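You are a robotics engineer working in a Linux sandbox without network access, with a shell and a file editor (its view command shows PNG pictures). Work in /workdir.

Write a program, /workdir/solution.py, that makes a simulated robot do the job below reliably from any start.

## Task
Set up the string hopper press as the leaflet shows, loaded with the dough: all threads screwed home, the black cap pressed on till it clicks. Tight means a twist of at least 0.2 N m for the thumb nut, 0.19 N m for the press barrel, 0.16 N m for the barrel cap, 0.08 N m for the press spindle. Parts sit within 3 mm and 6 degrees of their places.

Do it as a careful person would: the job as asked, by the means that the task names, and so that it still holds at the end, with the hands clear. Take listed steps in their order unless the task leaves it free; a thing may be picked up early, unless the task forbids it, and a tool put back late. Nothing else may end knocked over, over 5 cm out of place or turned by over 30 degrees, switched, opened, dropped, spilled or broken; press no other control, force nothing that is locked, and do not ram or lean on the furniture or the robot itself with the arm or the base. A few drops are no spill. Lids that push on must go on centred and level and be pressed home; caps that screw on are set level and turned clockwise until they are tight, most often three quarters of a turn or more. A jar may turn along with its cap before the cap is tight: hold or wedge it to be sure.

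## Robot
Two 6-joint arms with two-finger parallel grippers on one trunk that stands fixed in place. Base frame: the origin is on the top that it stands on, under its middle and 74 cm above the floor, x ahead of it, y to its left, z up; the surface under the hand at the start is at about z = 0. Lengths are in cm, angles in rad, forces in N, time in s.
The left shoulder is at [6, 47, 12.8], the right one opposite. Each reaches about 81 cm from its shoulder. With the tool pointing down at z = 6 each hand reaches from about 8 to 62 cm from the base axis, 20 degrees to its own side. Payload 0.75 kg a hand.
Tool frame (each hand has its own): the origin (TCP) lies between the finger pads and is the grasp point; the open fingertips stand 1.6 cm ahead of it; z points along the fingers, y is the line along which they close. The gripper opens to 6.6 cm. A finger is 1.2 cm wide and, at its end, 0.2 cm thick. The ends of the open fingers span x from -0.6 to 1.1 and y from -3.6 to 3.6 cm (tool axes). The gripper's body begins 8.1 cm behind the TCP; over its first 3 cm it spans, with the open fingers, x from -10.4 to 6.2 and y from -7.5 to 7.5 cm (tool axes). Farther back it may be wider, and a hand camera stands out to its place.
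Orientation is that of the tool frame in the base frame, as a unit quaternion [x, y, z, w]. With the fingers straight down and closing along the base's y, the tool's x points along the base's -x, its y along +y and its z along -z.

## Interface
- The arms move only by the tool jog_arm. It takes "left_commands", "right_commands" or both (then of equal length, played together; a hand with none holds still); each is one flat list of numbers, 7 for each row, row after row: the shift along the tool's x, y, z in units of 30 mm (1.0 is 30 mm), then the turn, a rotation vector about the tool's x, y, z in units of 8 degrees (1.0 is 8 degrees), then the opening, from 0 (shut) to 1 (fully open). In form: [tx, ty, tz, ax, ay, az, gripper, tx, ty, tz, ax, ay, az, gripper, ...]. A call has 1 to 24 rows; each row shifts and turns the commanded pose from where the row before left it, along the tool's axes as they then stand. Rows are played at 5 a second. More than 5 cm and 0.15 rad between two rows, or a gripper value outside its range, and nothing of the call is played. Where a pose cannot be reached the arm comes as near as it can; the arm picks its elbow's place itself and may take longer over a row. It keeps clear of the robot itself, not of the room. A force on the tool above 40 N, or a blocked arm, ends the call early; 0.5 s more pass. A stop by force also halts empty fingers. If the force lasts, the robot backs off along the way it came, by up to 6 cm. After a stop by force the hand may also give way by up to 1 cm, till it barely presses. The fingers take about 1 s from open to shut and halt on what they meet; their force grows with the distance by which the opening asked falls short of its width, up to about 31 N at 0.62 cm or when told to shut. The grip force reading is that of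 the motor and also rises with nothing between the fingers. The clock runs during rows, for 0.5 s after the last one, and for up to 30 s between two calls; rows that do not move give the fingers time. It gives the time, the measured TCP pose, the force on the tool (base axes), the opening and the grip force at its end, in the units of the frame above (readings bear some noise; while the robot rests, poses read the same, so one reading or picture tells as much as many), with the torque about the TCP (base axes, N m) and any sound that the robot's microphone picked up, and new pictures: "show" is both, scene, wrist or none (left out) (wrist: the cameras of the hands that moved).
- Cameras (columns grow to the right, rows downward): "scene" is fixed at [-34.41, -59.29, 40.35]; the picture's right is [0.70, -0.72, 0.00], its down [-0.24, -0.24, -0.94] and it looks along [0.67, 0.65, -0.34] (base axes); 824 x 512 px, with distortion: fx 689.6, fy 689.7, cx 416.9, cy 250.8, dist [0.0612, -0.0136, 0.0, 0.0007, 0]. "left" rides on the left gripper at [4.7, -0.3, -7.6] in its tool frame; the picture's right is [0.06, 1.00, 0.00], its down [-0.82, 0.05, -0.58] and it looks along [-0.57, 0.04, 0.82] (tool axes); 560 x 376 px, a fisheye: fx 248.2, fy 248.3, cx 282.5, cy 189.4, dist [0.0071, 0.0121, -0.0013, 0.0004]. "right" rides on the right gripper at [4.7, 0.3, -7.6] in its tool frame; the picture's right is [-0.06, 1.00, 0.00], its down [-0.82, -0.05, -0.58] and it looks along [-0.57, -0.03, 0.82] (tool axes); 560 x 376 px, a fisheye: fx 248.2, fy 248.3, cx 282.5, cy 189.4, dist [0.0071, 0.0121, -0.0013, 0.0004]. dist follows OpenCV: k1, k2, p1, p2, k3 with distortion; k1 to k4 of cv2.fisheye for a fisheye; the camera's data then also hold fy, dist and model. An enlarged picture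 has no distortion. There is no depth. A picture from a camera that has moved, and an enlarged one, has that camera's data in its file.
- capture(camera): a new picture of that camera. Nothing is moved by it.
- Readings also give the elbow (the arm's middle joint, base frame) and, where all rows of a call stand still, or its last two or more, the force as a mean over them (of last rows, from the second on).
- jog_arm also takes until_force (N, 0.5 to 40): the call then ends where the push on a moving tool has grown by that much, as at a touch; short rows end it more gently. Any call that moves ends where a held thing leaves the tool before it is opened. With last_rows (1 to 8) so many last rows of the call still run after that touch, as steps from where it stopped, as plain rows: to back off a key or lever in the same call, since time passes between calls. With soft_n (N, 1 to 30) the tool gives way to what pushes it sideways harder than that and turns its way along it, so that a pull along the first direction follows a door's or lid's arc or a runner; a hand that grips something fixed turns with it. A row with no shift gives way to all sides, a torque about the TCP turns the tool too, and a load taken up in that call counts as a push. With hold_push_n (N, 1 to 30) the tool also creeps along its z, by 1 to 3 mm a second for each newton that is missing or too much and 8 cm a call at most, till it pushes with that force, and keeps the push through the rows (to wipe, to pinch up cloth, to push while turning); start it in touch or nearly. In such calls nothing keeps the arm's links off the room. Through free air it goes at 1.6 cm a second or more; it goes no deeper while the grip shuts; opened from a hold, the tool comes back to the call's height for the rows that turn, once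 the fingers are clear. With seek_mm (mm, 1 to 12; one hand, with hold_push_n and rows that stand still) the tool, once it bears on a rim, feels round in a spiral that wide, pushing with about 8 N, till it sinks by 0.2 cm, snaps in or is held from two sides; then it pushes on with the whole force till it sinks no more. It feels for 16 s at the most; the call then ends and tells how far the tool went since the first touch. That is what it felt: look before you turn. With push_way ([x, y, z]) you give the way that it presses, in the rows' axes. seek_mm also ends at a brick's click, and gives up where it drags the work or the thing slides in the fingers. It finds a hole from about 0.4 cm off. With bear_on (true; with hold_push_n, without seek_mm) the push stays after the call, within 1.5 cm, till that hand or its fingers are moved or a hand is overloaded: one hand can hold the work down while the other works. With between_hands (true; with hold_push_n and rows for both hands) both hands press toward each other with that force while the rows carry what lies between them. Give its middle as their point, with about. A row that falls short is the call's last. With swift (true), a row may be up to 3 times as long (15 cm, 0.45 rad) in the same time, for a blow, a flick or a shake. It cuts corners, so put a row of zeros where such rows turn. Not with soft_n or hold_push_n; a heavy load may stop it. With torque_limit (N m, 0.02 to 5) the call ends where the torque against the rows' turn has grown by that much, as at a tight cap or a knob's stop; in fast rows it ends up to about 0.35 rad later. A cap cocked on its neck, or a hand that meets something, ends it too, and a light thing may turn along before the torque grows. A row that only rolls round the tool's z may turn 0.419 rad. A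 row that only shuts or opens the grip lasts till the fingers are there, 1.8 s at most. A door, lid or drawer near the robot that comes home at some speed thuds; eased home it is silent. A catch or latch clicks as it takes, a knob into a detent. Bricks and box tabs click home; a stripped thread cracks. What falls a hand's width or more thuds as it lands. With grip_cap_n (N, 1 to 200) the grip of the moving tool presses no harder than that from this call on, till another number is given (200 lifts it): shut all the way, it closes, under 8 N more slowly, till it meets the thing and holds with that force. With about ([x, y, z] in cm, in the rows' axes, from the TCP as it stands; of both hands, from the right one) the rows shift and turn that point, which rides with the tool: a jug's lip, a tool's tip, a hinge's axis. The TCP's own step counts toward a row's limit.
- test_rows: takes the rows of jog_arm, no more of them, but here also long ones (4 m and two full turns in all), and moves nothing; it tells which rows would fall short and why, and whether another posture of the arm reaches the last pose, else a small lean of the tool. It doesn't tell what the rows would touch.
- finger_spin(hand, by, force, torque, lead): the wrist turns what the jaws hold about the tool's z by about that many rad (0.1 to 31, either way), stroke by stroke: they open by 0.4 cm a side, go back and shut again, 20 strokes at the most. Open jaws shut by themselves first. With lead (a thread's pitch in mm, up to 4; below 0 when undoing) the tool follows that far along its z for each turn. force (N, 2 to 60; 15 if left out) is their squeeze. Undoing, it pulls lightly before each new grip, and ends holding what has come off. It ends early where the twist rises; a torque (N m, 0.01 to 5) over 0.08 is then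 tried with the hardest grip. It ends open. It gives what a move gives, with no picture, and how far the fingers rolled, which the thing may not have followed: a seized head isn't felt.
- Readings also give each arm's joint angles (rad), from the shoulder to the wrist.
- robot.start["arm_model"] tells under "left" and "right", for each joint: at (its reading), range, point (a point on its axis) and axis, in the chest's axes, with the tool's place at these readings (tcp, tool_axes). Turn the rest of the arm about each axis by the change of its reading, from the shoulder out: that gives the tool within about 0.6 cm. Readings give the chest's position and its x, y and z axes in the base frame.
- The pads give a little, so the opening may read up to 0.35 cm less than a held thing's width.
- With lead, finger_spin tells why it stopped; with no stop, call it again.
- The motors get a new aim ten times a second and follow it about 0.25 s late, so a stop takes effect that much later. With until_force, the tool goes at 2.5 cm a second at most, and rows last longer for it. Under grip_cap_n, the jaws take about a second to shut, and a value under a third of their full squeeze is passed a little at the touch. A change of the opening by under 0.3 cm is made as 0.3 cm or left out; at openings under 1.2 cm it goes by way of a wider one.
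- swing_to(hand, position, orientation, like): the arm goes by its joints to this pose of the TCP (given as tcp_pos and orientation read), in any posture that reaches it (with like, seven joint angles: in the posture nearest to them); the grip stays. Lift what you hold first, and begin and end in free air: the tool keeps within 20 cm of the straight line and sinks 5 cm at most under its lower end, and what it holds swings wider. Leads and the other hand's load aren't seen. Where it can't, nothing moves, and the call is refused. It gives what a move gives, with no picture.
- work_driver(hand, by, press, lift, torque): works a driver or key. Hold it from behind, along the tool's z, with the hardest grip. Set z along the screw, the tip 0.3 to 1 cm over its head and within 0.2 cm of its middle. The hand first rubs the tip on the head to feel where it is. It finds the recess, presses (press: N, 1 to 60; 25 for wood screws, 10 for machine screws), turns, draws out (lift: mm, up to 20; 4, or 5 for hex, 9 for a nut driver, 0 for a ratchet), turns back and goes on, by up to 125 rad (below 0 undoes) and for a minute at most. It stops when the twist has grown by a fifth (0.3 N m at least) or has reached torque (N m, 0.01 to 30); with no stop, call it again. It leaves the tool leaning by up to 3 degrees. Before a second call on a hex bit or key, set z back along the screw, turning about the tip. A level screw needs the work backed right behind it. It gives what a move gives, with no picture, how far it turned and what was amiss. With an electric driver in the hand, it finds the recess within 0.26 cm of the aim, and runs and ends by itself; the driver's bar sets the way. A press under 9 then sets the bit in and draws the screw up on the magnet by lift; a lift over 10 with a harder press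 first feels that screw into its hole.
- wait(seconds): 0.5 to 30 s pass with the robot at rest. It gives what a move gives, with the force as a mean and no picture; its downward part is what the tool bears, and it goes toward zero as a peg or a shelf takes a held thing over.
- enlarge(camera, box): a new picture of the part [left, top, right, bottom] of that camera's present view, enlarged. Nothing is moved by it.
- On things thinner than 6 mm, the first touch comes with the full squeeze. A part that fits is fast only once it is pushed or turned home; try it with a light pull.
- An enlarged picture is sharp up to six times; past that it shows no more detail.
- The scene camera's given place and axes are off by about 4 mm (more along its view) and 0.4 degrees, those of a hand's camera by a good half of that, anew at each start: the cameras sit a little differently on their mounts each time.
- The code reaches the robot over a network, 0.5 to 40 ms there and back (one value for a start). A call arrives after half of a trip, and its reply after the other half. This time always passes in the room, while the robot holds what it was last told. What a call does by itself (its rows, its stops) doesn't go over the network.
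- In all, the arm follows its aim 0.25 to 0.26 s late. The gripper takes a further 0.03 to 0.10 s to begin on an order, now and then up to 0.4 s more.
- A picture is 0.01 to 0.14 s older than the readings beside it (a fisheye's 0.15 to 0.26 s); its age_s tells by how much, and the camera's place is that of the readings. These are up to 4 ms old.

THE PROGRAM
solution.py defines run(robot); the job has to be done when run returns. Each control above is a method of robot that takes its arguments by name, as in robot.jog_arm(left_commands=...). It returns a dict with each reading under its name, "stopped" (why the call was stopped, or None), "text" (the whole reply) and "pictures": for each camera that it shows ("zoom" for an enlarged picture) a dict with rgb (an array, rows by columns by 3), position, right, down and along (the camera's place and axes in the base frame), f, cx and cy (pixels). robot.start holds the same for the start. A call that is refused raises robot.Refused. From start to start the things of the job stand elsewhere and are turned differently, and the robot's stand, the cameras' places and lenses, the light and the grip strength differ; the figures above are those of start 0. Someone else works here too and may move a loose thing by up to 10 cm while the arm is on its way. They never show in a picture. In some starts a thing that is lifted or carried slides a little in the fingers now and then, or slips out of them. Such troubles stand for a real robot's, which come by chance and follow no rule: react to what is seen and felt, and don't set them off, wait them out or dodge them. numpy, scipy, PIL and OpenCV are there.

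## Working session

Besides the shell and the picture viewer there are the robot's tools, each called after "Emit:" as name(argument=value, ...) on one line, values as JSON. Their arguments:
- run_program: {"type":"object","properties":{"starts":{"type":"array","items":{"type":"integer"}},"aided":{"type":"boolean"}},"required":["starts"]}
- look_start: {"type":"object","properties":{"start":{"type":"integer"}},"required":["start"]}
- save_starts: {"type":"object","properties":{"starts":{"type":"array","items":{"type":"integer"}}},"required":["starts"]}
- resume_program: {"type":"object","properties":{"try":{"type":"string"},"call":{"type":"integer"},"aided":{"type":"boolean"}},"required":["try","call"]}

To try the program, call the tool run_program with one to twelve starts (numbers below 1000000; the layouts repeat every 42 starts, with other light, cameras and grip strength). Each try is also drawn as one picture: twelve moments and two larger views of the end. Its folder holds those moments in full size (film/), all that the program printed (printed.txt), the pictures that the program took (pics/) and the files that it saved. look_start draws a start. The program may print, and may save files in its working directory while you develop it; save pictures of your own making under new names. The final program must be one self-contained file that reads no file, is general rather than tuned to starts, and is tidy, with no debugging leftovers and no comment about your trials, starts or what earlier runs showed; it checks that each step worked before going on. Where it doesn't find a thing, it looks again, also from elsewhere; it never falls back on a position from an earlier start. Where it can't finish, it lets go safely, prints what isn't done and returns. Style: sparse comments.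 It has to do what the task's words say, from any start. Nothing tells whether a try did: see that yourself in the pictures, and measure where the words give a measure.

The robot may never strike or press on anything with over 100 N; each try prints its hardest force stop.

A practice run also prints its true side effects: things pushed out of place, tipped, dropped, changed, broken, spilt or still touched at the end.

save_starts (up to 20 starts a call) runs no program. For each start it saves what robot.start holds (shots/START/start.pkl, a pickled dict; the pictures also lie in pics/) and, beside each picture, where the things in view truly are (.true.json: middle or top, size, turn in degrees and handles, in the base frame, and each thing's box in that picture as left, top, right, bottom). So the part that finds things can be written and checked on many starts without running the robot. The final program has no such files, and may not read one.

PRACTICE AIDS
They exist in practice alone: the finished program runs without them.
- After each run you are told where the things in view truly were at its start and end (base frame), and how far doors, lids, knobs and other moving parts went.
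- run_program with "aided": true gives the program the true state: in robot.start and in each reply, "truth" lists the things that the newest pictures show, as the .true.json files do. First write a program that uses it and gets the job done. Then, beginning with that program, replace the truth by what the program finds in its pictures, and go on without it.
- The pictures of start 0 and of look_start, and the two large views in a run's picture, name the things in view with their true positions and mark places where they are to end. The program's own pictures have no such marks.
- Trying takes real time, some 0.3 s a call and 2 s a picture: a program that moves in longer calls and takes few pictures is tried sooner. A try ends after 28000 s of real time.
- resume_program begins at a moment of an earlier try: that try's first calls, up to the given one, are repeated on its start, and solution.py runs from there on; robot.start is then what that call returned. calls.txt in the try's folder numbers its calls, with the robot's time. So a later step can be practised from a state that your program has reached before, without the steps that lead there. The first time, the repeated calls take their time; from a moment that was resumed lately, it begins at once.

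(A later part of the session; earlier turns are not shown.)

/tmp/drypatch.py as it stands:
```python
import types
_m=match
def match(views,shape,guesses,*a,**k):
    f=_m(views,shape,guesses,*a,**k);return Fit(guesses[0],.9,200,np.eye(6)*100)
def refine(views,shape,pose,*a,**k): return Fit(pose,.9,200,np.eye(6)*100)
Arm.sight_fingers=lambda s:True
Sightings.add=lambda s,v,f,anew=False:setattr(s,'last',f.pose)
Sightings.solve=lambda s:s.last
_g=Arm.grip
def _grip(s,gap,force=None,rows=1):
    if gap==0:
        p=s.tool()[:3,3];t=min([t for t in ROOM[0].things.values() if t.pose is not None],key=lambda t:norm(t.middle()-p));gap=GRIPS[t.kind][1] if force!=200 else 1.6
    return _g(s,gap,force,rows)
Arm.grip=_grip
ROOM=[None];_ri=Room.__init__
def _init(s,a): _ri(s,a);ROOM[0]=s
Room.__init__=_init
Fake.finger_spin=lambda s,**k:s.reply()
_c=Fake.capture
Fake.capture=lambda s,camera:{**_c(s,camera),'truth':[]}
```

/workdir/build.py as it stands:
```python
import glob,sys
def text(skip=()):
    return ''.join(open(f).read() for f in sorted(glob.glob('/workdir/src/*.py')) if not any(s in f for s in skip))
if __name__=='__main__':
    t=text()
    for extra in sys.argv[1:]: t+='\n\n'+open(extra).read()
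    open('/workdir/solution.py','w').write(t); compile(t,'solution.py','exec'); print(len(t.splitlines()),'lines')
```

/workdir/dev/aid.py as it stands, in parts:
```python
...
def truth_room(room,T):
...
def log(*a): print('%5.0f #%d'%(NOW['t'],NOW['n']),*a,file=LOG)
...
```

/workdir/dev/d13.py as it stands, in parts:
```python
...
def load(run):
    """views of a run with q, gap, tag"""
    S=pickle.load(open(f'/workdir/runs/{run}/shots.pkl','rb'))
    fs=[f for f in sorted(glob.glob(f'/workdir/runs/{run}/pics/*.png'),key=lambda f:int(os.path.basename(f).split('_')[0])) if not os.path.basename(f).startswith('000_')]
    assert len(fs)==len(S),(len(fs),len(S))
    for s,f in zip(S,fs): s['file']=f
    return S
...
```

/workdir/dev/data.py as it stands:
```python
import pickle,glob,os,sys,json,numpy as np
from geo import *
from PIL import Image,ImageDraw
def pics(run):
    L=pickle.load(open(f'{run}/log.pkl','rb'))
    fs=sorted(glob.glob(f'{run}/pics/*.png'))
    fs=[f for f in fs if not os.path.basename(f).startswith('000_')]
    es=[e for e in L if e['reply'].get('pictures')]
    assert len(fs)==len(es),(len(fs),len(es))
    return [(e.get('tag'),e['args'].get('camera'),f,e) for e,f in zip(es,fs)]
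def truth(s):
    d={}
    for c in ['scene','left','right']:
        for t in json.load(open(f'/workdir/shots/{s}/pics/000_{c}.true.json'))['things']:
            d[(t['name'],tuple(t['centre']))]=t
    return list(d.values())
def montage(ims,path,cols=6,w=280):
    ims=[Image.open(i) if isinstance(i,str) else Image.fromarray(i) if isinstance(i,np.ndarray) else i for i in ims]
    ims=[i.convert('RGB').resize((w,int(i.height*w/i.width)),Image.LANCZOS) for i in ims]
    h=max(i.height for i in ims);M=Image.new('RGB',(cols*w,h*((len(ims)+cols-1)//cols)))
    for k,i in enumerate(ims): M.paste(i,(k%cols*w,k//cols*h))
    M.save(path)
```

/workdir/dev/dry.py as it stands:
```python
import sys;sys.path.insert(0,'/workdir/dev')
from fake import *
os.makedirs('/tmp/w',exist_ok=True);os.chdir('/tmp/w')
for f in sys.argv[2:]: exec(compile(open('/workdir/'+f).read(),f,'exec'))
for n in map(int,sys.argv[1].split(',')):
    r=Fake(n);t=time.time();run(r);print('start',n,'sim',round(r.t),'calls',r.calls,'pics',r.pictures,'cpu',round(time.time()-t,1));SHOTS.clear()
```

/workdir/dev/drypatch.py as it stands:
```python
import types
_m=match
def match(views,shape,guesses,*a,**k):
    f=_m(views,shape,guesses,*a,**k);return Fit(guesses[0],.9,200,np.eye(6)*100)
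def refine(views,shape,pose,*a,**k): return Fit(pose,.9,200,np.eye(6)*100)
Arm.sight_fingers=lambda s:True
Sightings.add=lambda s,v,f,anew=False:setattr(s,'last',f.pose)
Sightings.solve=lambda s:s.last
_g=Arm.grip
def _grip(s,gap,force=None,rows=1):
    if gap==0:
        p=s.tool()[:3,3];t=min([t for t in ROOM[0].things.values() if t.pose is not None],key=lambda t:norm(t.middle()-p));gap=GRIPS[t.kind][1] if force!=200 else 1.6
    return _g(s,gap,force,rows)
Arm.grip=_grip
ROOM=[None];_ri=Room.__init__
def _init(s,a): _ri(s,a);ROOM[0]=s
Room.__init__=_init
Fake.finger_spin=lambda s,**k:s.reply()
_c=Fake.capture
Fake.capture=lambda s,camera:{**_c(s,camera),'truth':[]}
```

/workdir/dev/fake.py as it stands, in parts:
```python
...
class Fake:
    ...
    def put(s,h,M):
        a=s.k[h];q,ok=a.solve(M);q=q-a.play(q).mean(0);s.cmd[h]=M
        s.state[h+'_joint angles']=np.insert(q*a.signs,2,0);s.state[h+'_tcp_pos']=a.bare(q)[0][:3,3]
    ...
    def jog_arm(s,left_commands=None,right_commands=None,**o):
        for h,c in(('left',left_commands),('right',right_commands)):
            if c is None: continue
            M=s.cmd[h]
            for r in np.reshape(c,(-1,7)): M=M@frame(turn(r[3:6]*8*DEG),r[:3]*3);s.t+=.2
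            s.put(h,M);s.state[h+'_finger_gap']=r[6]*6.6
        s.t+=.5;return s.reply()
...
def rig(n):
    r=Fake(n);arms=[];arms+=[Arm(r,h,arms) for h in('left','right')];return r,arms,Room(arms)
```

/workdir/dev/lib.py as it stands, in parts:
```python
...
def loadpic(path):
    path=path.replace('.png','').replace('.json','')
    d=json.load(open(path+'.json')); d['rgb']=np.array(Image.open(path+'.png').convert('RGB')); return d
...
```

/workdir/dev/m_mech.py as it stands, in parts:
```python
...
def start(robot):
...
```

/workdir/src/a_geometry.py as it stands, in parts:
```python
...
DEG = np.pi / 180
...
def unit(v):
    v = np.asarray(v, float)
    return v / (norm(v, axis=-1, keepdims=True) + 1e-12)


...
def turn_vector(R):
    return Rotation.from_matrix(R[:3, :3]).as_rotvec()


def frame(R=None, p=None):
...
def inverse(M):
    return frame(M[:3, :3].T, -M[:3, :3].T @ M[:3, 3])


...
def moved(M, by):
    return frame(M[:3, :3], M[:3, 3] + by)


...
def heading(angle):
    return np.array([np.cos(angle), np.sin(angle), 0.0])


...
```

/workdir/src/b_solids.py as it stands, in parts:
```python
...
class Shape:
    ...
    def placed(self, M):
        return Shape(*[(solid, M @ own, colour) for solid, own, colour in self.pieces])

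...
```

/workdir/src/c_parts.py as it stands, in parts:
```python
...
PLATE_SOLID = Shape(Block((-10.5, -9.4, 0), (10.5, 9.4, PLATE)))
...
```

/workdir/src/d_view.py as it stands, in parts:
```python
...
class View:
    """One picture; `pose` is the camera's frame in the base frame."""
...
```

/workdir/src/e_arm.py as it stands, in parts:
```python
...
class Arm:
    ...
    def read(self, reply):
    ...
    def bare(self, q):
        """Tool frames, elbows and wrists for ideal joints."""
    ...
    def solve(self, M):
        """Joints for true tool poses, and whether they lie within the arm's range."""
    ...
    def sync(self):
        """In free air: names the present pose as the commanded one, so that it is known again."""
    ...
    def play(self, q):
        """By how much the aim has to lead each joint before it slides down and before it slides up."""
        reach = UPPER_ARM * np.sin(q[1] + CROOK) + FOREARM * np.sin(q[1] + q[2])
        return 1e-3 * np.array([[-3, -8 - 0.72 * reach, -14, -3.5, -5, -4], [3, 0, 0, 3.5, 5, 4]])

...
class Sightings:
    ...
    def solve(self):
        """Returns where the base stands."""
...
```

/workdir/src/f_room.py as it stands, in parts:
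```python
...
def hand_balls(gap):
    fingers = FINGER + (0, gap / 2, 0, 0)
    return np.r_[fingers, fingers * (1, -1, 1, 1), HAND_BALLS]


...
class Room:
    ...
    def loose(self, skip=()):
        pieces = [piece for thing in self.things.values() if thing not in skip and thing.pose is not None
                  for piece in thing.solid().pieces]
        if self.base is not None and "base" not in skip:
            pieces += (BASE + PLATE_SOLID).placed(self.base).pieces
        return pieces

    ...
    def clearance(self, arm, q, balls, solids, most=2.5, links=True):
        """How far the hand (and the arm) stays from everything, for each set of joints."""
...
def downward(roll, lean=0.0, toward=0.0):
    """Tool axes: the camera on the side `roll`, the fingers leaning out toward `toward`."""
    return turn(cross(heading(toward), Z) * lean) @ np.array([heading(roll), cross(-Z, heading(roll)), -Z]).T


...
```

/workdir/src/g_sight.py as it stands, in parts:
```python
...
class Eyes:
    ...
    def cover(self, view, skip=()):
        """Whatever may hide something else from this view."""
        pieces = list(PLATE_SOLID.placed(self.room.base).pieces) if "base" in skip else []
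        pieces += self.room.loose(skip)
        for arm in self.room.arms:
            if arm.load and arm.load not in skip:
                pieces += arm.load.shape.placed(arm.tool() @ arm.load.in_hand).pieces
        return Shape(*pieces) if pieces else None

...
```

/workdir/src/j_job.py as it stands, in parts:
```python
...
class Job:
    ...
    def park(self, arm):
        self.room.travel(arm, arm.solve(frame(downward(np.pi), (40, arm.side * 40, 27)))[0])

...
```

```bash
cd /workdir && python - <<'E'
p='dev/dry.py';s=open(p).read()
s=s.replace("for f in sys.argv[2:]:","for f in sorted(glob.glob('/workdir/src/*.py')): exec(compile(open(f).read(),f,'exec'))\nfor f in sys.argv[2:]:")
open(p,'w').write(s)
E
time python dev/dry.py 3 dev/aid.py dev/drypatch.py dev/m_mech.py; cut -c1-170 /tmp/w/log.txt | grep -v "score 0.90" | tail -40
```

```text
trouble the ribbon disc cannot be set down as it is held
start 3 sim 255 calls 173 pics 29 cpu 2.4
    1 #1 fingers True
    2 #2 fingers True
   55 #28 faults [0. 0. 0. 0. 0. 0. 0. 0. 0. 0.]
  100 #50 faults [0. 0. 0. 0. 0. 0. 0. 0. 0. 0.]
  109 #58 SAVED start
  128 #71 pull r off [-1.7   0.14  0.61] [ 0.9 -0.  -0.1] gap 1.60 sq 0.1 F [ 1.3 -0.4 -0.1]
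  158 #92 pull l off [-1.55 -0.75 -1.21] [1.3 0.8 0. ] gap 1.60 sq 0.0 F [0.3 0.6 0.2]
  177 #102 base [20.07 -6.52]
  177 #102    truth press base [37.7, -4.0, 4.5] local [17.58 -2.84  4.5 ] yaw 10.0 tilt 0 [0.0, 9.0]
  177 #102 SAVED base
  177 #102 ===== star disc
  197 #121 grip l off [ 0.12  0.43 -0.33] [ 0.9 -0.3 -0.1] gap 4.00 sq 0.0 F [0.3 0.6 0.2]
  222 #143 sink l off [-0.02  0.15 -1.93] [1.1 0.2 0. ] gap 4.00 sq 0.0 F [0.3 0.6 0.2] 0.3
  223 #144 sunk True
  232 #148    truth star disc [5.2, 28.6, 0.6] local [-3.75 37.96  0.6 ] yaw 129.0 tilt 0 [0.0, 1.1]
  232 #148 SAVED star_disc
  232 #148 ===== ribbon disc
  253 #166 grip l off [ 0.17  0.62 -0.77] [ 1.2 -0.2  0. ] gap 4.00 sq 0.0 F [0.3 0.6 0.2]
  255 #169 TROUBLE the ribbon disc cannot be set down as it is held
real	0m2.720s
user	0m2.635s
sys	0m0.084s
```

```bash
cd /workdir && python - <<'E'
p='dev/fake.py';s=open(p).read()
s=s.replace("a=s.k[h];q,ok=a.solve(M);q=q-a.play(q).mean(0);s.cmd[h]=M","a=s.k[h];q,ok=a.solve(M);lo,hi=a.play(q);q=a.q=np.clip(a.q,q-hi,q-lo);s.cmd[h]=M")
s=s.replace("r[:3]*3);s.t+=.2\n            s.put(h,M);","r[:3]*3);s.t+=.2;s.put(h,M)\n            ")
open(p,'w').write(s)
E
time python dev/dry.py 3,2 dev/aid.py dev/drypatch.py dev/m_mech.py; cut -c1-170 /tmp/w/log.txt | grep -v "score 0.90\|SAVED\|truth" | head -50
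```

```text
start 3 sim 414 calls 297 pics 67 cpu 4.5
start 2 sim 421 calls 307 pics 69 cpu 5.1
    1 #1 fingers True
    2 #2 fingers True
   55 #28 faults [0. 0. 0. 0. 0. 0. 0. 0. 0. 0.]
  100 #50 faults [0. 0. 0. 0. 0. 0. 0. 0. 0. 0.]
  123 #66 pull r off [-1.5   0.09  0.02] [ 0. -0.  0.] gap 1.60 sq 0.1 F [ 1.3 -0.4 -0.1]
  148 #82 pull l off [-1.27 -0.79  0.  ] [-0.  0.  0.] gap 1.60 sq 0.0 F [0.3 0.6 0.2]
  167 #92 base [20.75 -6.53]
  167 #92 ===== star disc
  178 #101 grip l off [0.01 0.01 0.03] [0.3 0.  0. ] gap 4.00 sq 0.0 F [0.3 0.6 0.2]
  194 #113 sink l off [-0.  -0.  -0.3] [0. 0. 0.] gap 4.00 sq 0.0 F [0.3 0.6 0.2] 0.3
  195 #114 sunk True
  205 #118 ===== ribbon disc
  218 #128 grip l off [ 0.    0.02 -0.05] [ 0.1  0.1 -0. ] gap 4.00 sq 0.0 F [0.3 0.6 0.2]
  235 #140 sink l off [ 0.  -0.  -0.3] [-0. -0.  0.] gap 4.00 sq 0.0 F [0.3 0.6 0.2] 0.3
  236 #141 sunk True
  246 #145 ===== noodle disc
  258 #155 grip l off [ 0.01  0.01 -0.02] [0.2 0.1 0. ] gap 4.00 sq 0.0 F [0.3 0.6 0.2]
  272 #167 sink l off [ 0.  -0.  -0.3] [-0. -0.  0.] gap 4.00 sq 0.0 F [0.3 0.6 0.2] 0.3
  273 #168 sunk True
  281 #171 ===== steel saucer
  293 #181 grip l off [-0.    0.   -0.01] [ 0.2  0.2 -0. ] gap 0.10 sq 0.0 F [0.3 0.6 0.2]
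  306 #192 sink l off [-0.  -0.  -0.3] [-0. -0.  0.] gap 0.10 sq 0.0 F [0.3 0.6 0.2] 0.3
  307 #193 sunk True
  314 #196 ===== press bridge
  325 #205 grip l off [ 0.06 -0.03  0.07] [-0.1 -0.3  0. ] gap 5.58 sq 0.0 F [0.3 0.6 0.2]
  338 #217 sink l off [-0.  -0.  -0.3] [0. 0. 0.] gap 5.58 sq 0.0 F [0.3 0.6 0.2] 0.3
  339 #218 sunk True
  348 #222 ===== thumb nut
  358 #232 grip l off [ 0.01 -0.01  0.01] [0. 0. 0.] gap 2.75 sq 0.0 F [0.3 0.6 0.2]
  370 #244 height 0.8999999980379325
  370 #246 spin l [''] z 10.59 gap 2.75
  370 #246 height 0.8999999980379325
  370 #247 spin l [''] z 10.59 gap 2.75
  370 #247 height 0.8999999980379325
  370 #248 spin l [''] z 10.59 gap 2.75
  370 #248 height 0.8999999980379325
  379 #252 ===== thumb nut 2
  393 #262 grip l off [ 0.04 -0.05  0.07] [-0.2 -0.2 -0. ] gap 2.75 sq 0.0 F [0.3 0.6 0.2]
  402 #274 height 0.8999941552484216
  403 #276 spin l [''] z 10.65 gap 2.75
  403 #276 height 0.8999941552484216
  403 #277 spin l [''] z 10.65 gap 2.75
  403 #277 height 0.8999941552484216
  403 #278 spin l [''] z 10.65 gap 2.75
  403 #278 height 0.8999941552484216
    1 #284 fingers True
    2 #285 fingers True
   55 #310 faults [0. 0. 0. 0. 0. 0. 0. 0. 0. 0.]
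  100 #333 faults [0. 0. 0. 0. 0. 0. 0. 0. 0. 0.]
  124 #349 pull l off [-1.36 -0.63  0.02] [-0. -0. -0.] gap 1.60 sq 0.1 F [ 0.2 -1.1  0. ]
real	0m10.050s
user	0m9.844s
sys	0m0.163s
```

```bash
cd /workdir && python build.py dev/aid.py dev/m_mech.py
```

```text
1673 lines
```

Emit:
run_program(starts=[3,2,13], aided=true)

```text
start 3: the program ran to its end; ended at 233 s after 145 calls; force stops 0; side effects: none; picture: runs/014_start3/film.png
truly, at the start (base frame, cm): press base middle [37.7, -4.0, 4.5], turned 10.0 degrees; steel saucer middle [29.2, 32.6, 1.9], turned -171.0 degrees; press bridge middle [46.0, 27.5, 2.6], turned -90.0 degrees; steel disc middle [20.9, -20.0, 1.5], turned 126.0 degrees; star disc middle [5.2, 28.6, 0.6], turned 129.0 degrees; ribbon disc middle [6.5, 15.7, 0.6], turned 126.0 degrees; noodle disc middle [14.1, 17.2, 0.6], turned 107.0 degrees; dough roll middle [38.8, -36.7, 3.3], turned -3.0 degrees; press piston middle [22.3, -45.8, 2.1], turned -145.0 degrees; hand wheel middle [35.6, -22.3, 1.7], turned 67.0 degrees; thumb nut middle [35.9, 23.4, 1.8], turned -55.0 degrees; thumb nut middle [37.3, 14.2, 1.8], turned 173.0 degrees; press barrel middle [45.3, -22.7, 5.2], turned 90.0 degrees; barrel cap middle [45.3, -31.5, 2.6], turned 90.0 degrees; press spindle middle [26.8, -36.8, 2.2], turned 8.0 degrees; wheel cap middle [37.5, -42.9, 1.7], turned -105.0 degrees
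truly, at the end (base frame, cm): press base middle [20.0, -5.1, 4.5], turned 14.0 degrees; steel saucer middle [29.2, 32.6, 1.9], turned -171.0 degrees; press bridge middle [46.0, 27.5, 2.6], turned -90.0 degrees; steel disc middle [20.9, -20.0, 1.5], turned 126.0 degrees; star disc middle [15.0, -12.8, 2.8], turned -53.0 degrees; noodle disc middle [14.1, 17.2, 0.6], turned 107.0 degrees; dough roll middle [38.8, -36.7, 3.3], turned -3.0 degrees; press piston middle [22.3, -45.8, 2.1], turned -145.0 degrees; hand wheel middle [35.6, -22.3, 1.7], turned 67.0 degrees; thumb nut middle [35.9, 23.4, 1.8], turned -55.0 degrees; thumb nut middle [37.3, 14.2, 1.8], turned 173.0 degrees; press barrel middle [45.3, -22.7, 5.2], turned 90.0 degrees; barrel cap middle [45.3, -31.5, 2.6], turned 90.0 degrees; press spindle middle [26.8, -36.8, 2.2], turned 8.0 degrees; wheel cap middle [37.5, -42.9, 1.7], turned -105.0 degrees; barrel board middle [35.5, -31.5, 1.7], turned -90.0 degrees
trouble the ribbon disc is not where it was

start 2: the program ran to its end; ended at 213 s after 126 calls; force stops 0; side effects: none; picture: runs/014_start2/film.png
truly, at the start (base frame, cm): press base middle [41.2, 7.4, 4.5], turned -91.0 degrees; steel saucer middle [34.5, 42.0, 1.9], turned -90.0 degrees; press bridge middle [46.0, 37.5, 2.6], turned -90.0 degrees; steel disc middle [22.8, -9.7, 1.5], turned 123.0 degrees; star disc middle [22.2, 44.4, 1.5], turned 77.0 degrees; ribbon disc middle [23.1, 23.0, 1.5], turned 124.0 degrees; noodle disc middle [3.9, 22.0, 0.6], turned 108.0 degrees; dough roll middle [22.9, -18.5, 3.3], turned 5.0 degrees; press piston middle [21.7, -30.8, 2.3], turned 57.0 degrees; hand wheel middle [34.0, -11.7, 1.7], turned -11.0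 degrees; thumb nut middle [38.9, 30.8, 1.8], turned -117.0 degrees; thumb nut middle [36.5, 25.1, 1.8], turned 102.0 degrees; press barrel middle [44.4, -11.4, 3.6], turned -127.0 degrees; barrel cap middle [30.2, -27.3, 2.6], turned -70.0 degrees; press spindle middle [32.8, -45.7, 1.3], turned -76.0 degrees; wheel cap middle [40.8, -31.6, 1.7], turned -73.0 degrees
truly, at the end (base frame, cm): press base middle [18.4, 4.8, 4.5], turned -74.0 degrees; steel saucer middle [34.5, 42.0, 1.9], turned -90.0 degrees; press bridge middle [46.0, 37.5, 2.6], turned -90.0 degrees; steel disc middle [22.8, -9.7, 1.5], turned 123.0 degrees; star disc middle [22.2, 44.4, 1.5], turned 77.0 degrees; ribbon disc middle [23.1, 23.0, 1.5], turned 124.0 degrees; noodle disc middle [3.9, 22.0, 0.6], turned 108.0 degrees; dough roll middle [22.9, -18.5, 3.3], turned 5.0 degrees; press piston middle [21.7, -30.8, 2.3], turned 57.0 degrees; hand wheel middle [34.0, -11.7, 1.7], turned -11.0 degrees; thumb nut middle [38.9, 30.8, 1.8], turned -117.0 degrees; thumb nut middle [36.5, 25.1, 1.8], turned 102.0 degrees; press barrel middle [44.4, -11.4, 3.6], turned -127.0 degrees; barrel cap middle [30.2, -27.3, 2.6], turned -70.0 degrees; press spindle middle [32.8, -45.7, 1.3], turned -76.0 degrees; wheel cap middle [40.8, -31.6, 1.7], turned -73.0 degrees
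trouble the left arm was stopped: out of reach

start 13: the program ran to its end; ended at 199 s after 124 calls; force stops 0; side effects: hp spare0 is still touched; picture: runs/014_start13/film.png
truly, at the start (base frame, cm): press base middle [32.8, -3.4, 4.5], turned 167.0 degrees; steel saucer middle [34.6, 35.2, 1.9], turned 0.0 degrees; press bridge middle [46.0, 27.5, 2.6], turned -90.0 degrees; steel disc middle [22.1, -37.4, 1.5], turned 100.0 degrees; star disc middle [17.0, 37.1, 0.6], turned 18.0 degrees; ribbon disc middle [24.8, 29.7, 1.5], turned -9.0 degrees; noodle disc middle [18.9, 26.2, 1.0], turned -100.0 degrees; dough roll middle [36.7, -36.7, 3.3], turned 98.0 degrees; press piston middle [42.4, -46.3, 1.9], turned -127.0 degrees; hand wheel middle [26.7, -24.3, 1.7], turned -46.0 degrees; thumb nut middle [33.5, 21.5, 1.8], turned 90.0 degrees; thumb nut middle [35.3, 17.1, 1.8], turned -172.0 degrees; press barrel middle [45.3, -22.7, 5.2], turned 90.0 degrees; barrel cap middle [51.8, -40.0, 2.3], turned -175.0 degrees; press spindle middle [35.9, -28.9, 2.2], turned -149.0 degrees; wheel cap middle [26.1, -44.6, 1.7], turned 62.0 degrees
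truly, at the end (base frame, cm): press base middle [18.5, -0.6, 4.5], turned 174.0 degrees; steel saucer middle [34.6, 35.2, 1.9], turned 0.0 degrees; press bridge middle [46.0, 27.5, 2.6], turned -90.0 degrees; steel disc middle [22.1, -37.4, 1.5], turned 100.0 degrees; star disc middle [30.1, 5.8, 4.5], turned 114.0 degrees; noodle disc middle [18.9, 26.2, 1.0], turned -100.0 degrees; dough roll middle [36.7, -36.7, 3.3], turned 98.0 degrees; press piston middle [42.4, -46.3, 1.9], turned -127.0 degrees; hand wheel middle [26.7, -24.3, 1.7], turned -46.0 degrees; thumb nut middle [33.5, 21.5, 1.8], turned 90.0 degrees; thumb nut middle [35.3, 17.1, 1.8], turned -172.0 degrees; press barrel middle [45.3, -22.7, 5.2], turned 90.0 degrees; barrel cap middle [51.8, -40.0, 2.3], turned -175.0 degrees; press spindle middle [35.9, -28.9, 2.2], turned -149.0 degrees; wheel cap middle [26.1, -44.6, 1.7], turned 62.0 degrees; bridge board middle [35.5, 24.0, 1.0], turned -90.0 degrees
trouble the base is not where it was
```

```bash
cd /workdir; cut -c1-190 runs/014_start3/log.txt; for s in 2 13; do echo; grep -v "study\|fingers" runs/014_start$s/log.txt | cut -c1-220; done
```

```text
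    2 #5 fingers True
    4 #10 fingers True
   18 #16 study l score 0.67 n 332 moved [ 0.26 -0.73  0.3 ] [ 0.7 -2.1 -5.7]
   23 #19 study l score 0.60 n 198 moved [ 0.25  0.66 -0.12] [0.8 0.8 1.4]
   29 #22 study l score 0.67 n 410 moved [ 0.02 -0.23  0.24] [-0.6 -1.   0. ]
   39 #26 study l score 0.61 n 318 moved [0.07 0.17 0.17] [ 0.2 -0.7 -0.2]
   44 #29 study l score 0.37 n 70 moved [ 0.13  0.07 -1.  ] [ 1.4 -0.8  0.7]
   52 #33 study l score 0.69 n 412 moved [ 0.15 -0.11  0.08] [-0.  -0.6  0.2]
   58 #35 faults [  0.   3.  -1.  -6.   7. -79.   6. -11.  12. -16.]
   65 #39 study r score 0.41 n 44 moved [ 0.96 -0.02 -2.27] [ 0.1 -1.4 -0.7]
   74 #43 study r score 0.64 n 47 moved [ 0.14  0.4  -2.26] [-1.7 -3.2  0.4]
   79 #46 study r score 0.72 n 383 moved [ 0.39 -0.28  0.39] [-0.6 -1.6 -1.6]
   85 #49 study r score 0.56 n 141 moved [-0.    0.82 -0.23] [ 1.1 -0.1  0.7]
   93 #53 study r score 0.72 n 159 moved [-0.23 -0.08 -0.2 ] [ 0.   0.5 -0.4]
   99 #56 study r score 0.68 n 448 moved [ 0.11 -0.27 -0.05] [ 0.2  0.2 -0.6]
  104 #57 faults [-29.  -1.  -6.  75.  20.  -5. -10.  -4. -15.   1.]
  108 #60 press piston r score 0.80 n 225 moved [-0.55  0.85  0.29] [  9.7 -32.2 143.4]
  111 #63 press spindle r score 0.54 n 275 moved [1.07 0.2  0.17] [ -0.4 -26.5 -14.8]
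  114 #65 SAVED start
  120 #69 station r score 0.73 n 436 moved [ 0.03 -0.27  0.14] [ 0.1 -0.2  0.2]
  130 #74 pull r off [-0.97 -0.12 -0.18] [-0.7 -0.4 -0.2] gap 1.56 sq 30.9 F [6.7 8.9 0.1]
  139 #81 station r score 0.73 n 412 moved [ 0.13 -0.26 -0.04] [-0.1  0.  -1.9]
  151 #86 station l score 0.67 n 414 moved [-0.62  0.41  0.15] [ 0.2  0.3 -0.4]
  158 #90 pull l off [-0.37 -0.26 -0.17] [ 0.5 -0.5  1.1] gap 1.56 sq 31.3 F [ 10.6 -12.1  -2.5]
  170 #97 station l score 0.73 n 400 moved [-0.61  0.22  0.08] [-0.1  0.2 -3.3]
  174 #98 base [20.14 -5.64]
  174 #98    truth press base [20.0, -5.1, 4.5] local [-0.03  0.56  4.42] yaw 14.0 tilt 0 [0.0, 9.0]
  174 #98    truth press base [20.0, -5.1, 4.5] local [-0.03  0.56  4.42] yaw 14.0 tilt 0 [0.0, 9.0]
  174 #98 SAVED base
  174 #98 ===== star disc
  181 #102 star disc l score 0.84 n 513 moved [-0.06  0.39  0.25] [ 0.1  0.1 -0.7]
  190 #110 grip l off [-0.01 -0.12  0.08] [-0.2  0.1  0.3] gap 3.91 sq 14.0 F [ 0.4   2.27 -1.21]
  193 #113 held star disc l score 0.77 n 520 moved [0.02 0.   0.07] [ 0.2 -0.3  0.1]
  201 #117 station l score 0.73 n 391 moved [ 0.12 -0.12 -0.04] [ 0.  -0.   0.1]
  201 #118 mate l score 0.86 n 345 moved [-0.01  0.01  0.03] [-0.  0.  0.]
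  201 #119 held star disc l score 0.74 n 507 moved [-0.01  0.   -0.02] [0.2 0.2 0.1]
  216 #132 sink l off [ 0.04 -0.12 -0.31] [-0.1  0.2 -0.1] gap 3.84 sq 15.1 F [-0.3 -5.  10.9] 0.3
  217 #133 sunk True
  226 #137    truth star disc [15.0, -12.8, 2.8] local [-6.7  -5.68  2.74] yaw -53.0 tilt 0 [2.2, 3.3]
  226 #137    truth star disc [15.0, -12.8, 2.8] local [-6.7  -5.68  2.74] yaw -53.0 tilt 0 [2.2, 3.3]
  226 #137 SAVED star_disc
  226 #137 ===== ribbon disc
  233 #141 ribbon disc l score 0.01 n 552 moved [-0.22 -0.05  0.2 ] [  0.    0.  -75.3]
  233 #141 TROUBLE the ribbon disc is not where it was

   57 #35 faults [  0.   0.   2.  18.  29. -71.  -0.  -8. -21. -13.]
  104 #58 faults [ 24.   8. -11. -15. -28. -37.  -4. -15.   1. -16.]
  108 #61 press barrel r score 0.64 n 251 moved [-0.94  6.87 -0.1 ] [-32.6  -4.6  88.2]
  112 #64 press spindle r score 0.66 n 230 moved [0.37 0.8  0.15] [-63.4 -19.2  16.4]
  116 #66 SAVED start
  121 #70 station l score 0.58 n 268 moved [-0.16  0.22 -0.16] [0.6 0.4 0.4]
  129 #74 pull l off [-0.75 -0.13 -0.1 ] [ 0.3 -0.2  0.5] gap 1.39 sq 22.6 F [11.7 -5.4 -1.4]
  139 #81 station l score 0.66 n 443 moved [ 0.69 -0.26  0.  ] [ 0.3 -0.3  2.8]
  151 #87 station r score 0.60 n 423 moved [-0.24 -0.41  0.  ] [-0.5  0.4 -0.1]
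  160 #91 pull r off [-1.05 -0.22 -0.64] [-1.   0.1 -0.2] gap 1.47 sq 22.8 F [ 7.4  7.1 -4.8]
  169 #98 station r score 0.71 n 386 moved [ 0.8   0.09 -0.06] [-0.2 -0.2 -5.6]
  178 #103 station l score 0.57 n 375 moved [-0.21  0.49  0.  ] [0.7 0.  0.2]
  188 #107 pull l off [-1.31 -0.03 -0.25] [ 0.5 -0.1  0.4] gap 1.22 sq 22.7 F [ 4.1 -5.6 -4.1]
  198 #114 station l score 0.67 n 373 moved [ 1.01 -0.47 -0.05] [ 0.1 -0.3  6.3]
  205 #116 base [18.07  5.1 ]
  205 #116    truth press base [18.4, 4.8, 4.5] local [0.38 0.25 4.55] yaw -74.0 tilt 0 [0.0, 9.0]
  205 #116    truth press base [18.4, 4.8, 4.5] local [0.38 0.25 4.55] yaw -74.0 tilt 0 [0.0, 9.0]
  205 #116 SAVED base
  205 #116 ===== star disc
  210 #120 star disc l score 0.73 n 511 moved [-0.69  0.19  0.04] [0.1 0.  0.5]
  213 #123   !! jog_arm None ["left hand out of reach, approached as far as the arm can: row 1 (row 1: the arm would meet the robot's body; short by 0.4 cm and 0.0 rad)"]
  213 #123 TROUBLE the left arm was stopped: out of reach

   55 #35 faults [ -1. -11.  20. -12.   1.  37.  -2.  -4. -11.  -7.]
  101 #57 faults [ -9.  -1.   5.  56. -20.   6. -10.  -8.  -9.  -5.]
  105 #60 noodle disc l score 0.82 n 342 moved [-0.53  0.43 -0.07] [-15.9  -9.3 119.5]
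  108 #63 press piston r score 0.63 n 229 moved [-0.02  0.83  0.54] [ 10.6 -20.  125.8]
  113 #66 barrel cap r score 0.73 n 356 moved [-0.15  0.35  0.27] [ 21.3   1.6 173.3]
  117 #69 press spindle r score 0.55 n 253 moved [-5.72  1.59  0.21] [ -25.9 -101.3  -82.2]
  123 #71 SAVED start
  128 #75 station r score 0.70 n 476 moved [ 0.05 -0.1   0.08] [-0.1  0.2 -0.1]
  137 #79 pull r off [-0.8  -0.61 -0.34] [-0.6 -0.2 -0.7] gap 0.96 sq 30.3 F [ 7.1  9.9 -4.2]
  146 #86 station r score 0.72 n 407 moved [0.03 1.06 0.05] [0.  0.1 0.3]
  156 #91 station r score 0.68 n 426 moved [-0.37 -0.15  0.08] [-0.1  0.2  0.1]
  164 #95 pull r off [-0.01  0.42 -0.12] [-0.6 -0.5 -0.3] gap 1.56 sq 30.4 F [  1.8 -14.3   1.7]
  173 #102 station r score 0.72 n 381 moved [-0.43 -0.14  0.19] [-0.   0.   0.6]
  177 #103 base [18.3   0.02]
  177 #103    truth press base [18.5, -0.6, 4.5] local [-0.25  0.6   4.31] yaw 174.0 tilt 0 [0.0, 9.0]
  177 #103    truth press base [18.5, -0.6, 4.5] local [-0.25  0.6   4.31] yaw 174.0 tilt 0 [0.0, 9.0]
  177 #103 SAVED base
  177 #103 ===== star disc
  183 #107 star disc l score 0.86 n 630 moved [-0.73  0.62 -0.09] [ 0.1 -0.   0.3]
  192 #115 grip l off [0.11 0.05 0.06] [ 0.5  0.  -0.3] gap 3.91 sq 13.2 F [-0.27  0.31 -1.07]
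  195 #118 held star disc l score 0.76 n 662 moved [ 0.06 -0.   -0.  ] [-0.4 -0.   0. ]
  199 #121 station l score 0.00 n 0 moved [ 0.    0.   -0.19] [ 0. -0. -0.]
  199 #121 TROUBLE the base is not where it was
```

```bash
cd /workdir && cat > dev/mont.py <<'E'
import sys,glob;sys.path.insert(0,'/workdir/dev')
from data import montage
# usage: mont.py cols width file...   (run:NN = fit picture at call NN, run:pNN = program picture)
fs=[]
for a in sys.argv[3:]:
    if ':' in a:
        r,ns=a.split(':')
        for n in ns.split(','):
            if n[0]=='p': fs.append(sorted(glob.glob(f'/workdir/runs/{r}/pics/*.png'),key=lambda f:int(f.split('/')[-1].split('_')[0]))[int(n[1:])])
            else: fs.append(f'/workdir/runs/{r}/fit_{int(n):04d}.jpg')
    else: fs.append(a)
montage(fs,'/tmp/m.png',int(sys.argv[1]),int(sys.argv[2]))
E
python dev/mont.py 3 440 014_start3:102,113,118,119,141 014_start13:p-1; tail -5 runs/014_start2/calls.txt | cut -c1-250
```

```text
122 210.1 s jog_arm
123 210.1 s enlarge
124 211.5 s jog_arm
125 212.4 s jog_arm
126 213.1 s jog_arm
```

View /tmp/m.png

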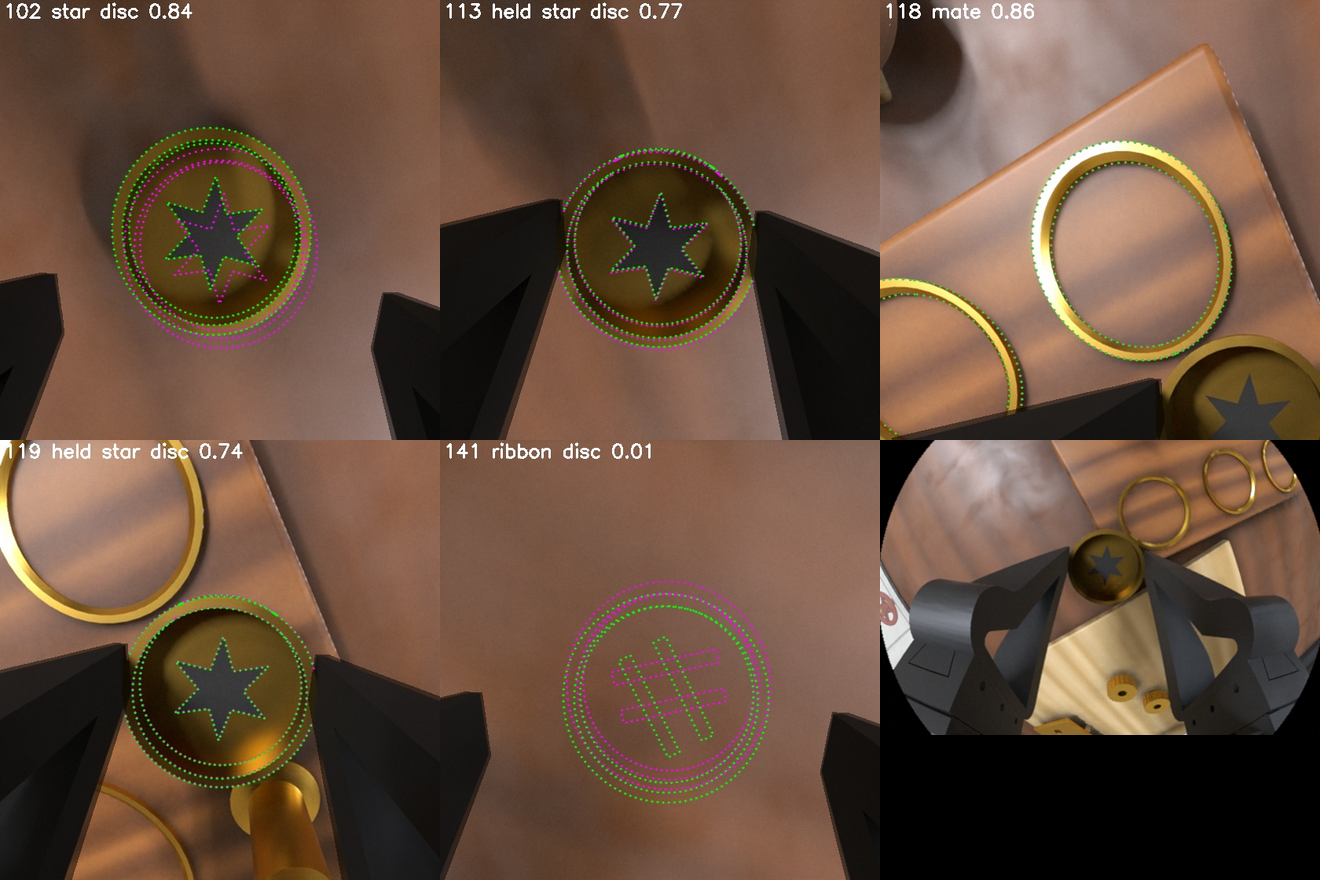

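```bash
cd /workdir && python - <<'E'
p='src/g_sight.py';s=open(p).read()
s=s.replace('''        pieces = list(PLATE_SOLID.placed(self.room.base).pieces) if "base" in skip else []
        pieces += self.room.loose(skip)
''','''        pieces = self.room.loose(skip)
''')
open(p,'w').write(s)
E
ls runs/014_start2; cat > /tmp/t.py <<'E'
import sys;sys.path.insert(0,'/workdir/dev')
from fake import *
f=sorted(glob.glob('/workdir/runs/014_start2/pics/*.json'),key=lambda f:int(f.split('/')[-1].split('_')[0]))[-1]
r,arms,room=rig(2);v=View(loadpic(f));a=arms[0]
print(f);M=v.pose;print(M)
E
python /tmp/t.py; python dev/mont.py 2 600 $(ls runs/014_start2/film/* | tail -2)
```

```text
calls.txt
film
film.png
fit_0061.jpg
fit_0064.jpg
fit_0120.jpg
log.txt
pics
printed.txt
solution.py
state_base.pkl
state_start.pkl
/workdir/runs/014_start2/pics/149_zoom.json
[[-0.973  0.168  0.159 21.7  ]
 [ 0.228  0.808  0.543 39.49 ]
 [-0.038  0.565 -0.824 14.25 ]
 [ 0.     0.     0.     1.   ]]
```

View /workdir/runs/014_start2/film.png

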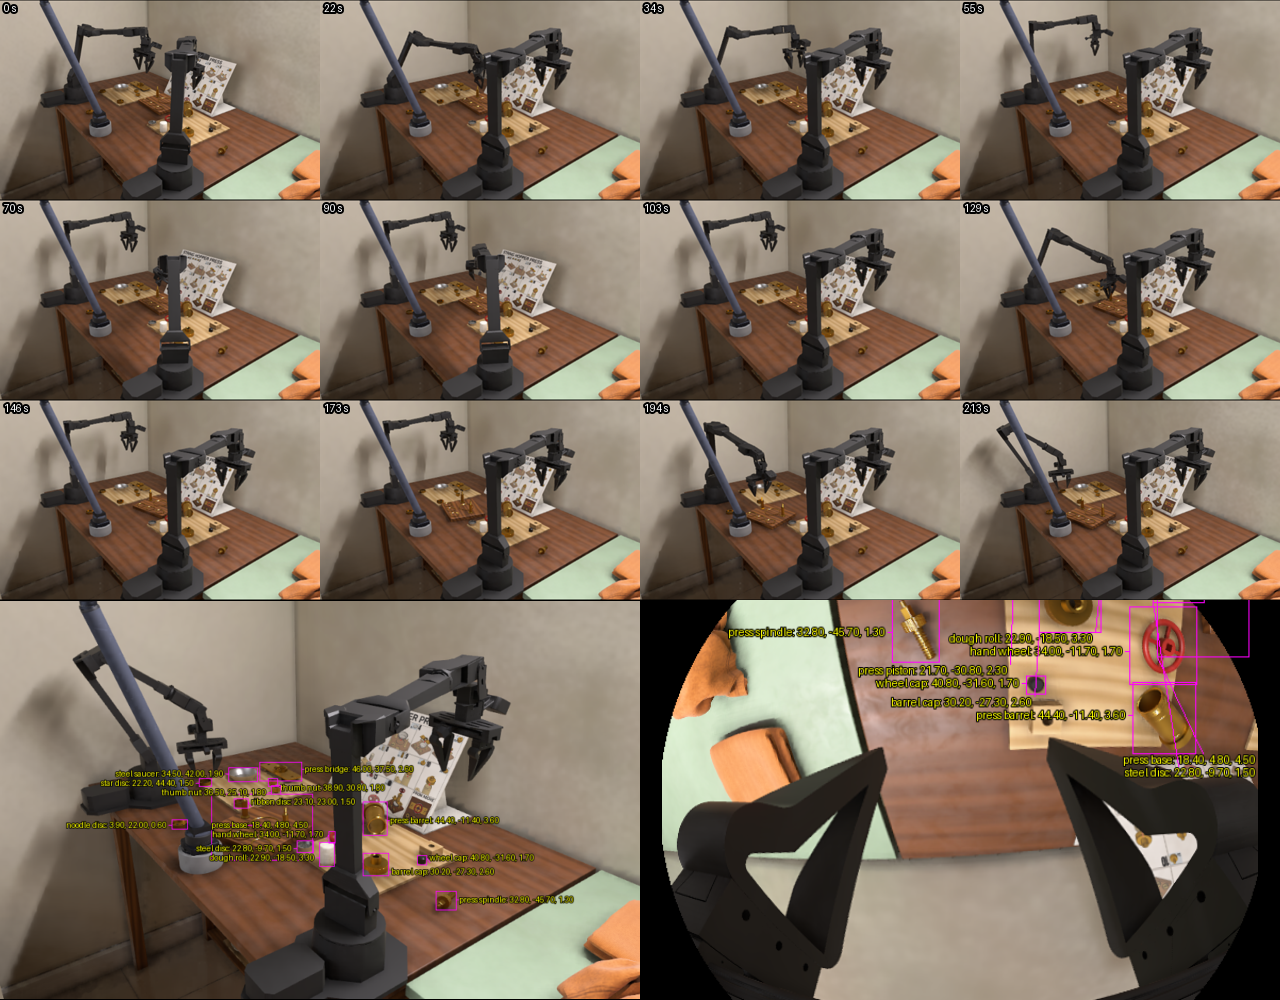

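```bash
cd /workdir && cat > dev/m_self.py <<'E'
def run(robot):
    job=Job(robot);room=job.room;truth_room(room,robot.start['truth']);rng=np.random.default_rng(int(robot.start['left_tcp_pos'][0]*100));out=[]
    for a in job.arms: a.sync();job.park(a)
    arm=job.arms[0];here=arm.bare(arm.aim)[0];balls=hand_balls(6.6);t0=time.time()
    while len(out)<330:
        c=arm.shoulder*(1,1,0) if rng.random()<.75 else np.zeros(3)
        p=c+heading(rng.uniform(-2.0,.4) if c[1] else rng.uniform(-.3,2))*rng.uniform(8,24)+Z*rng.uniform(1,8)
        M=frame(downward(rng.uniform(0,6.3),rng.choice([0,0,15,30,45])*DEG,rng.uniform(0,6.3)),p)
        way=unit(Z+unit((p-c)*(1,1,0))*1.0);P=[moved(M,way*d) for d in [12,7]+list(np.arange(5,-.1,-.5))]
        q,ok=arm.solve(P)
        if not ok.all() or abs(np.diff(q,axis=0)).max()>.8: continue
        cl=room.clearance(arm,q,balls,room.trunk,8)
        if not(cl[-1]<2.5 and cl[1]>1): continue
        mid=[arm.bare(arm.aim+(q[0]-arm.aim)*s)[0] for s in np.linspace(0,1,9)[1:-1]]
        rows=[];h=here
        for N in mid+P:
            s=inverse(h)@N;rows+=[*(s[:3,3]/3),*(turn_vector(s)/(8*DEG)),1.0];h=N
        try: r=robot.test_rows(left_commands=rows)
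        except robot.Refused as e: log(e);out.append(None);continue
        out.append((np.array(P),q,r['text']))
    pickle.dump(out,open('self.pkl','wb'));print(time.time()-t0)
E
python build.py dev/aid.py dev/m_self.py; echo 'Fake.test_rows=lambda s,**k:s.reply()' >> dev/drypatch.py; python dev/dry.py 3 dev/aid.py dev/drypatch.py dev/m_self.py
```

```text
1645 lines
1.3160557746887207
start 3 sim 8 calls 334 pics 0 cpu 1.3
```

Emit:
run_program(starts=[3], aided=true)

```text
start 3: the program ran to its end; ended at 13 s after 334 calls; force stops 0; side effects: none; picture: runs/015_start3/film.png
truly, at the start (base frame, cm): press base middle [37.7, -4.0, 4.5], turned 10.0 degrees; steel saucer middle [29.2, 32.6, 1.9], turned -171.0 degrees; press bridge middle [46.0, 27.5, 2.6], turned -90.0 degrees; steel disc middle [20.9, -20.0, 1.5], turned 126.0 degrees; star disc middle [5.2, 28.6, 0.6], turned 129.0 degrees; ribbon disc middle [6.5, 15.7, 0.6], turned 126.0 degrees; noodle disc middle [14.1, 17.2, 0.6], turned 107.0 degrees; dough roll middle [38.8, -36.7, 3.3], turned -3.0 degrees; press piston middle [22.3, -45.8, 2.1], turned -145.0 degrees; hand wheel middle [35.6, -22.3, 1.7], turned 67.0 degrees; thumb nut middle [35.9, 23.4, 1.8], turned -55.0 degrees; thumb nut middle [37.3, 14.2, 1.8], turned 173.0 degrees; press barrel middle [45.3, -22.7, 5.2], turned 90.0 degrees; barrel cap middle [45.3, -31.5, 2.6], turned 90.0 degrees; press spindle middle [26.8, -36.8, 2.2], turned 8.0 degrees; wheel cap middle [37.5, -42.9, 1.7], turned -105.0 degrees
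truly, at the end (base frame, cm): press base middle [37.7, -4.0, 4.5], turned 10.0 degrees; steel saucer middle [29.2, 32.6, 1.9], turned -171.0 degrees; press bridge middle [46.0, 27.5, 2.6], turned -90.0 degrees; steel disc middle [20.9, -20.0, 1.5], turned 126.0 degrees; star disc middle [5.2, 28.6, 0.6], turned 129.0 degrees; ribbon disc middle [6.5, 15.7, 0.6], turned 126.0 degrees; noodle disc middle [14.1, 17.2, 0.6], turned 107.0 degrees; dough roll middle [38.8, -36.7, 3.3], turned -3.0 degrees; press piston middle [22.3, -45.8, 2.1], turned -145.0 degrees; hand wheel middle [35.6, -22.3, 1.7], turned 67.0 degrees; thumb nut middle [35.9, 23.4, 1.8], turned -55.0 degrees; thumb nut middle [37.3, 14.2, 1.8], turned 173.0 degrees; press barrel middle [45.3, -22.7, 5.2], turned 90.0 degrees; barrel cap middle [45.3, -31.5, 2.6], turned 90.0 degrees; press spindle middle [26.8, -36.8, 2.2], turned 8.0 degrees; wheel cap middle [37.5, -42.9, 1.7], turned -105.0 degrees
72.01672649383545
```

```bash
cd /workdir && python - <<'E'
import pickle
O=pickle.load(open('runs/015_start3/self.pkl','rb'));print(sum(o is None for o in O))
for o in O[:7]: print(o[2][:520],'\n')
E
```

```text
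0
every row is in reach 

left hand would fall short: row 10, 11, 12, 13, 14, 15, 16, 17, 18, 19, 20 (row 10: the arm would meet the robot's body; short by 1.5 cm and 0.0 rad; no clear posture reaches the last pose from here) 

every row is in reach 

left hand would fall short: row 19, 20 (row 19: the arm would meet the robot's body; short by 0.4 cm and 0.0 rad; no clear posture reaches the last pose from here) 

every row is in reach 

every row is in reach 

every row is in reach 
```

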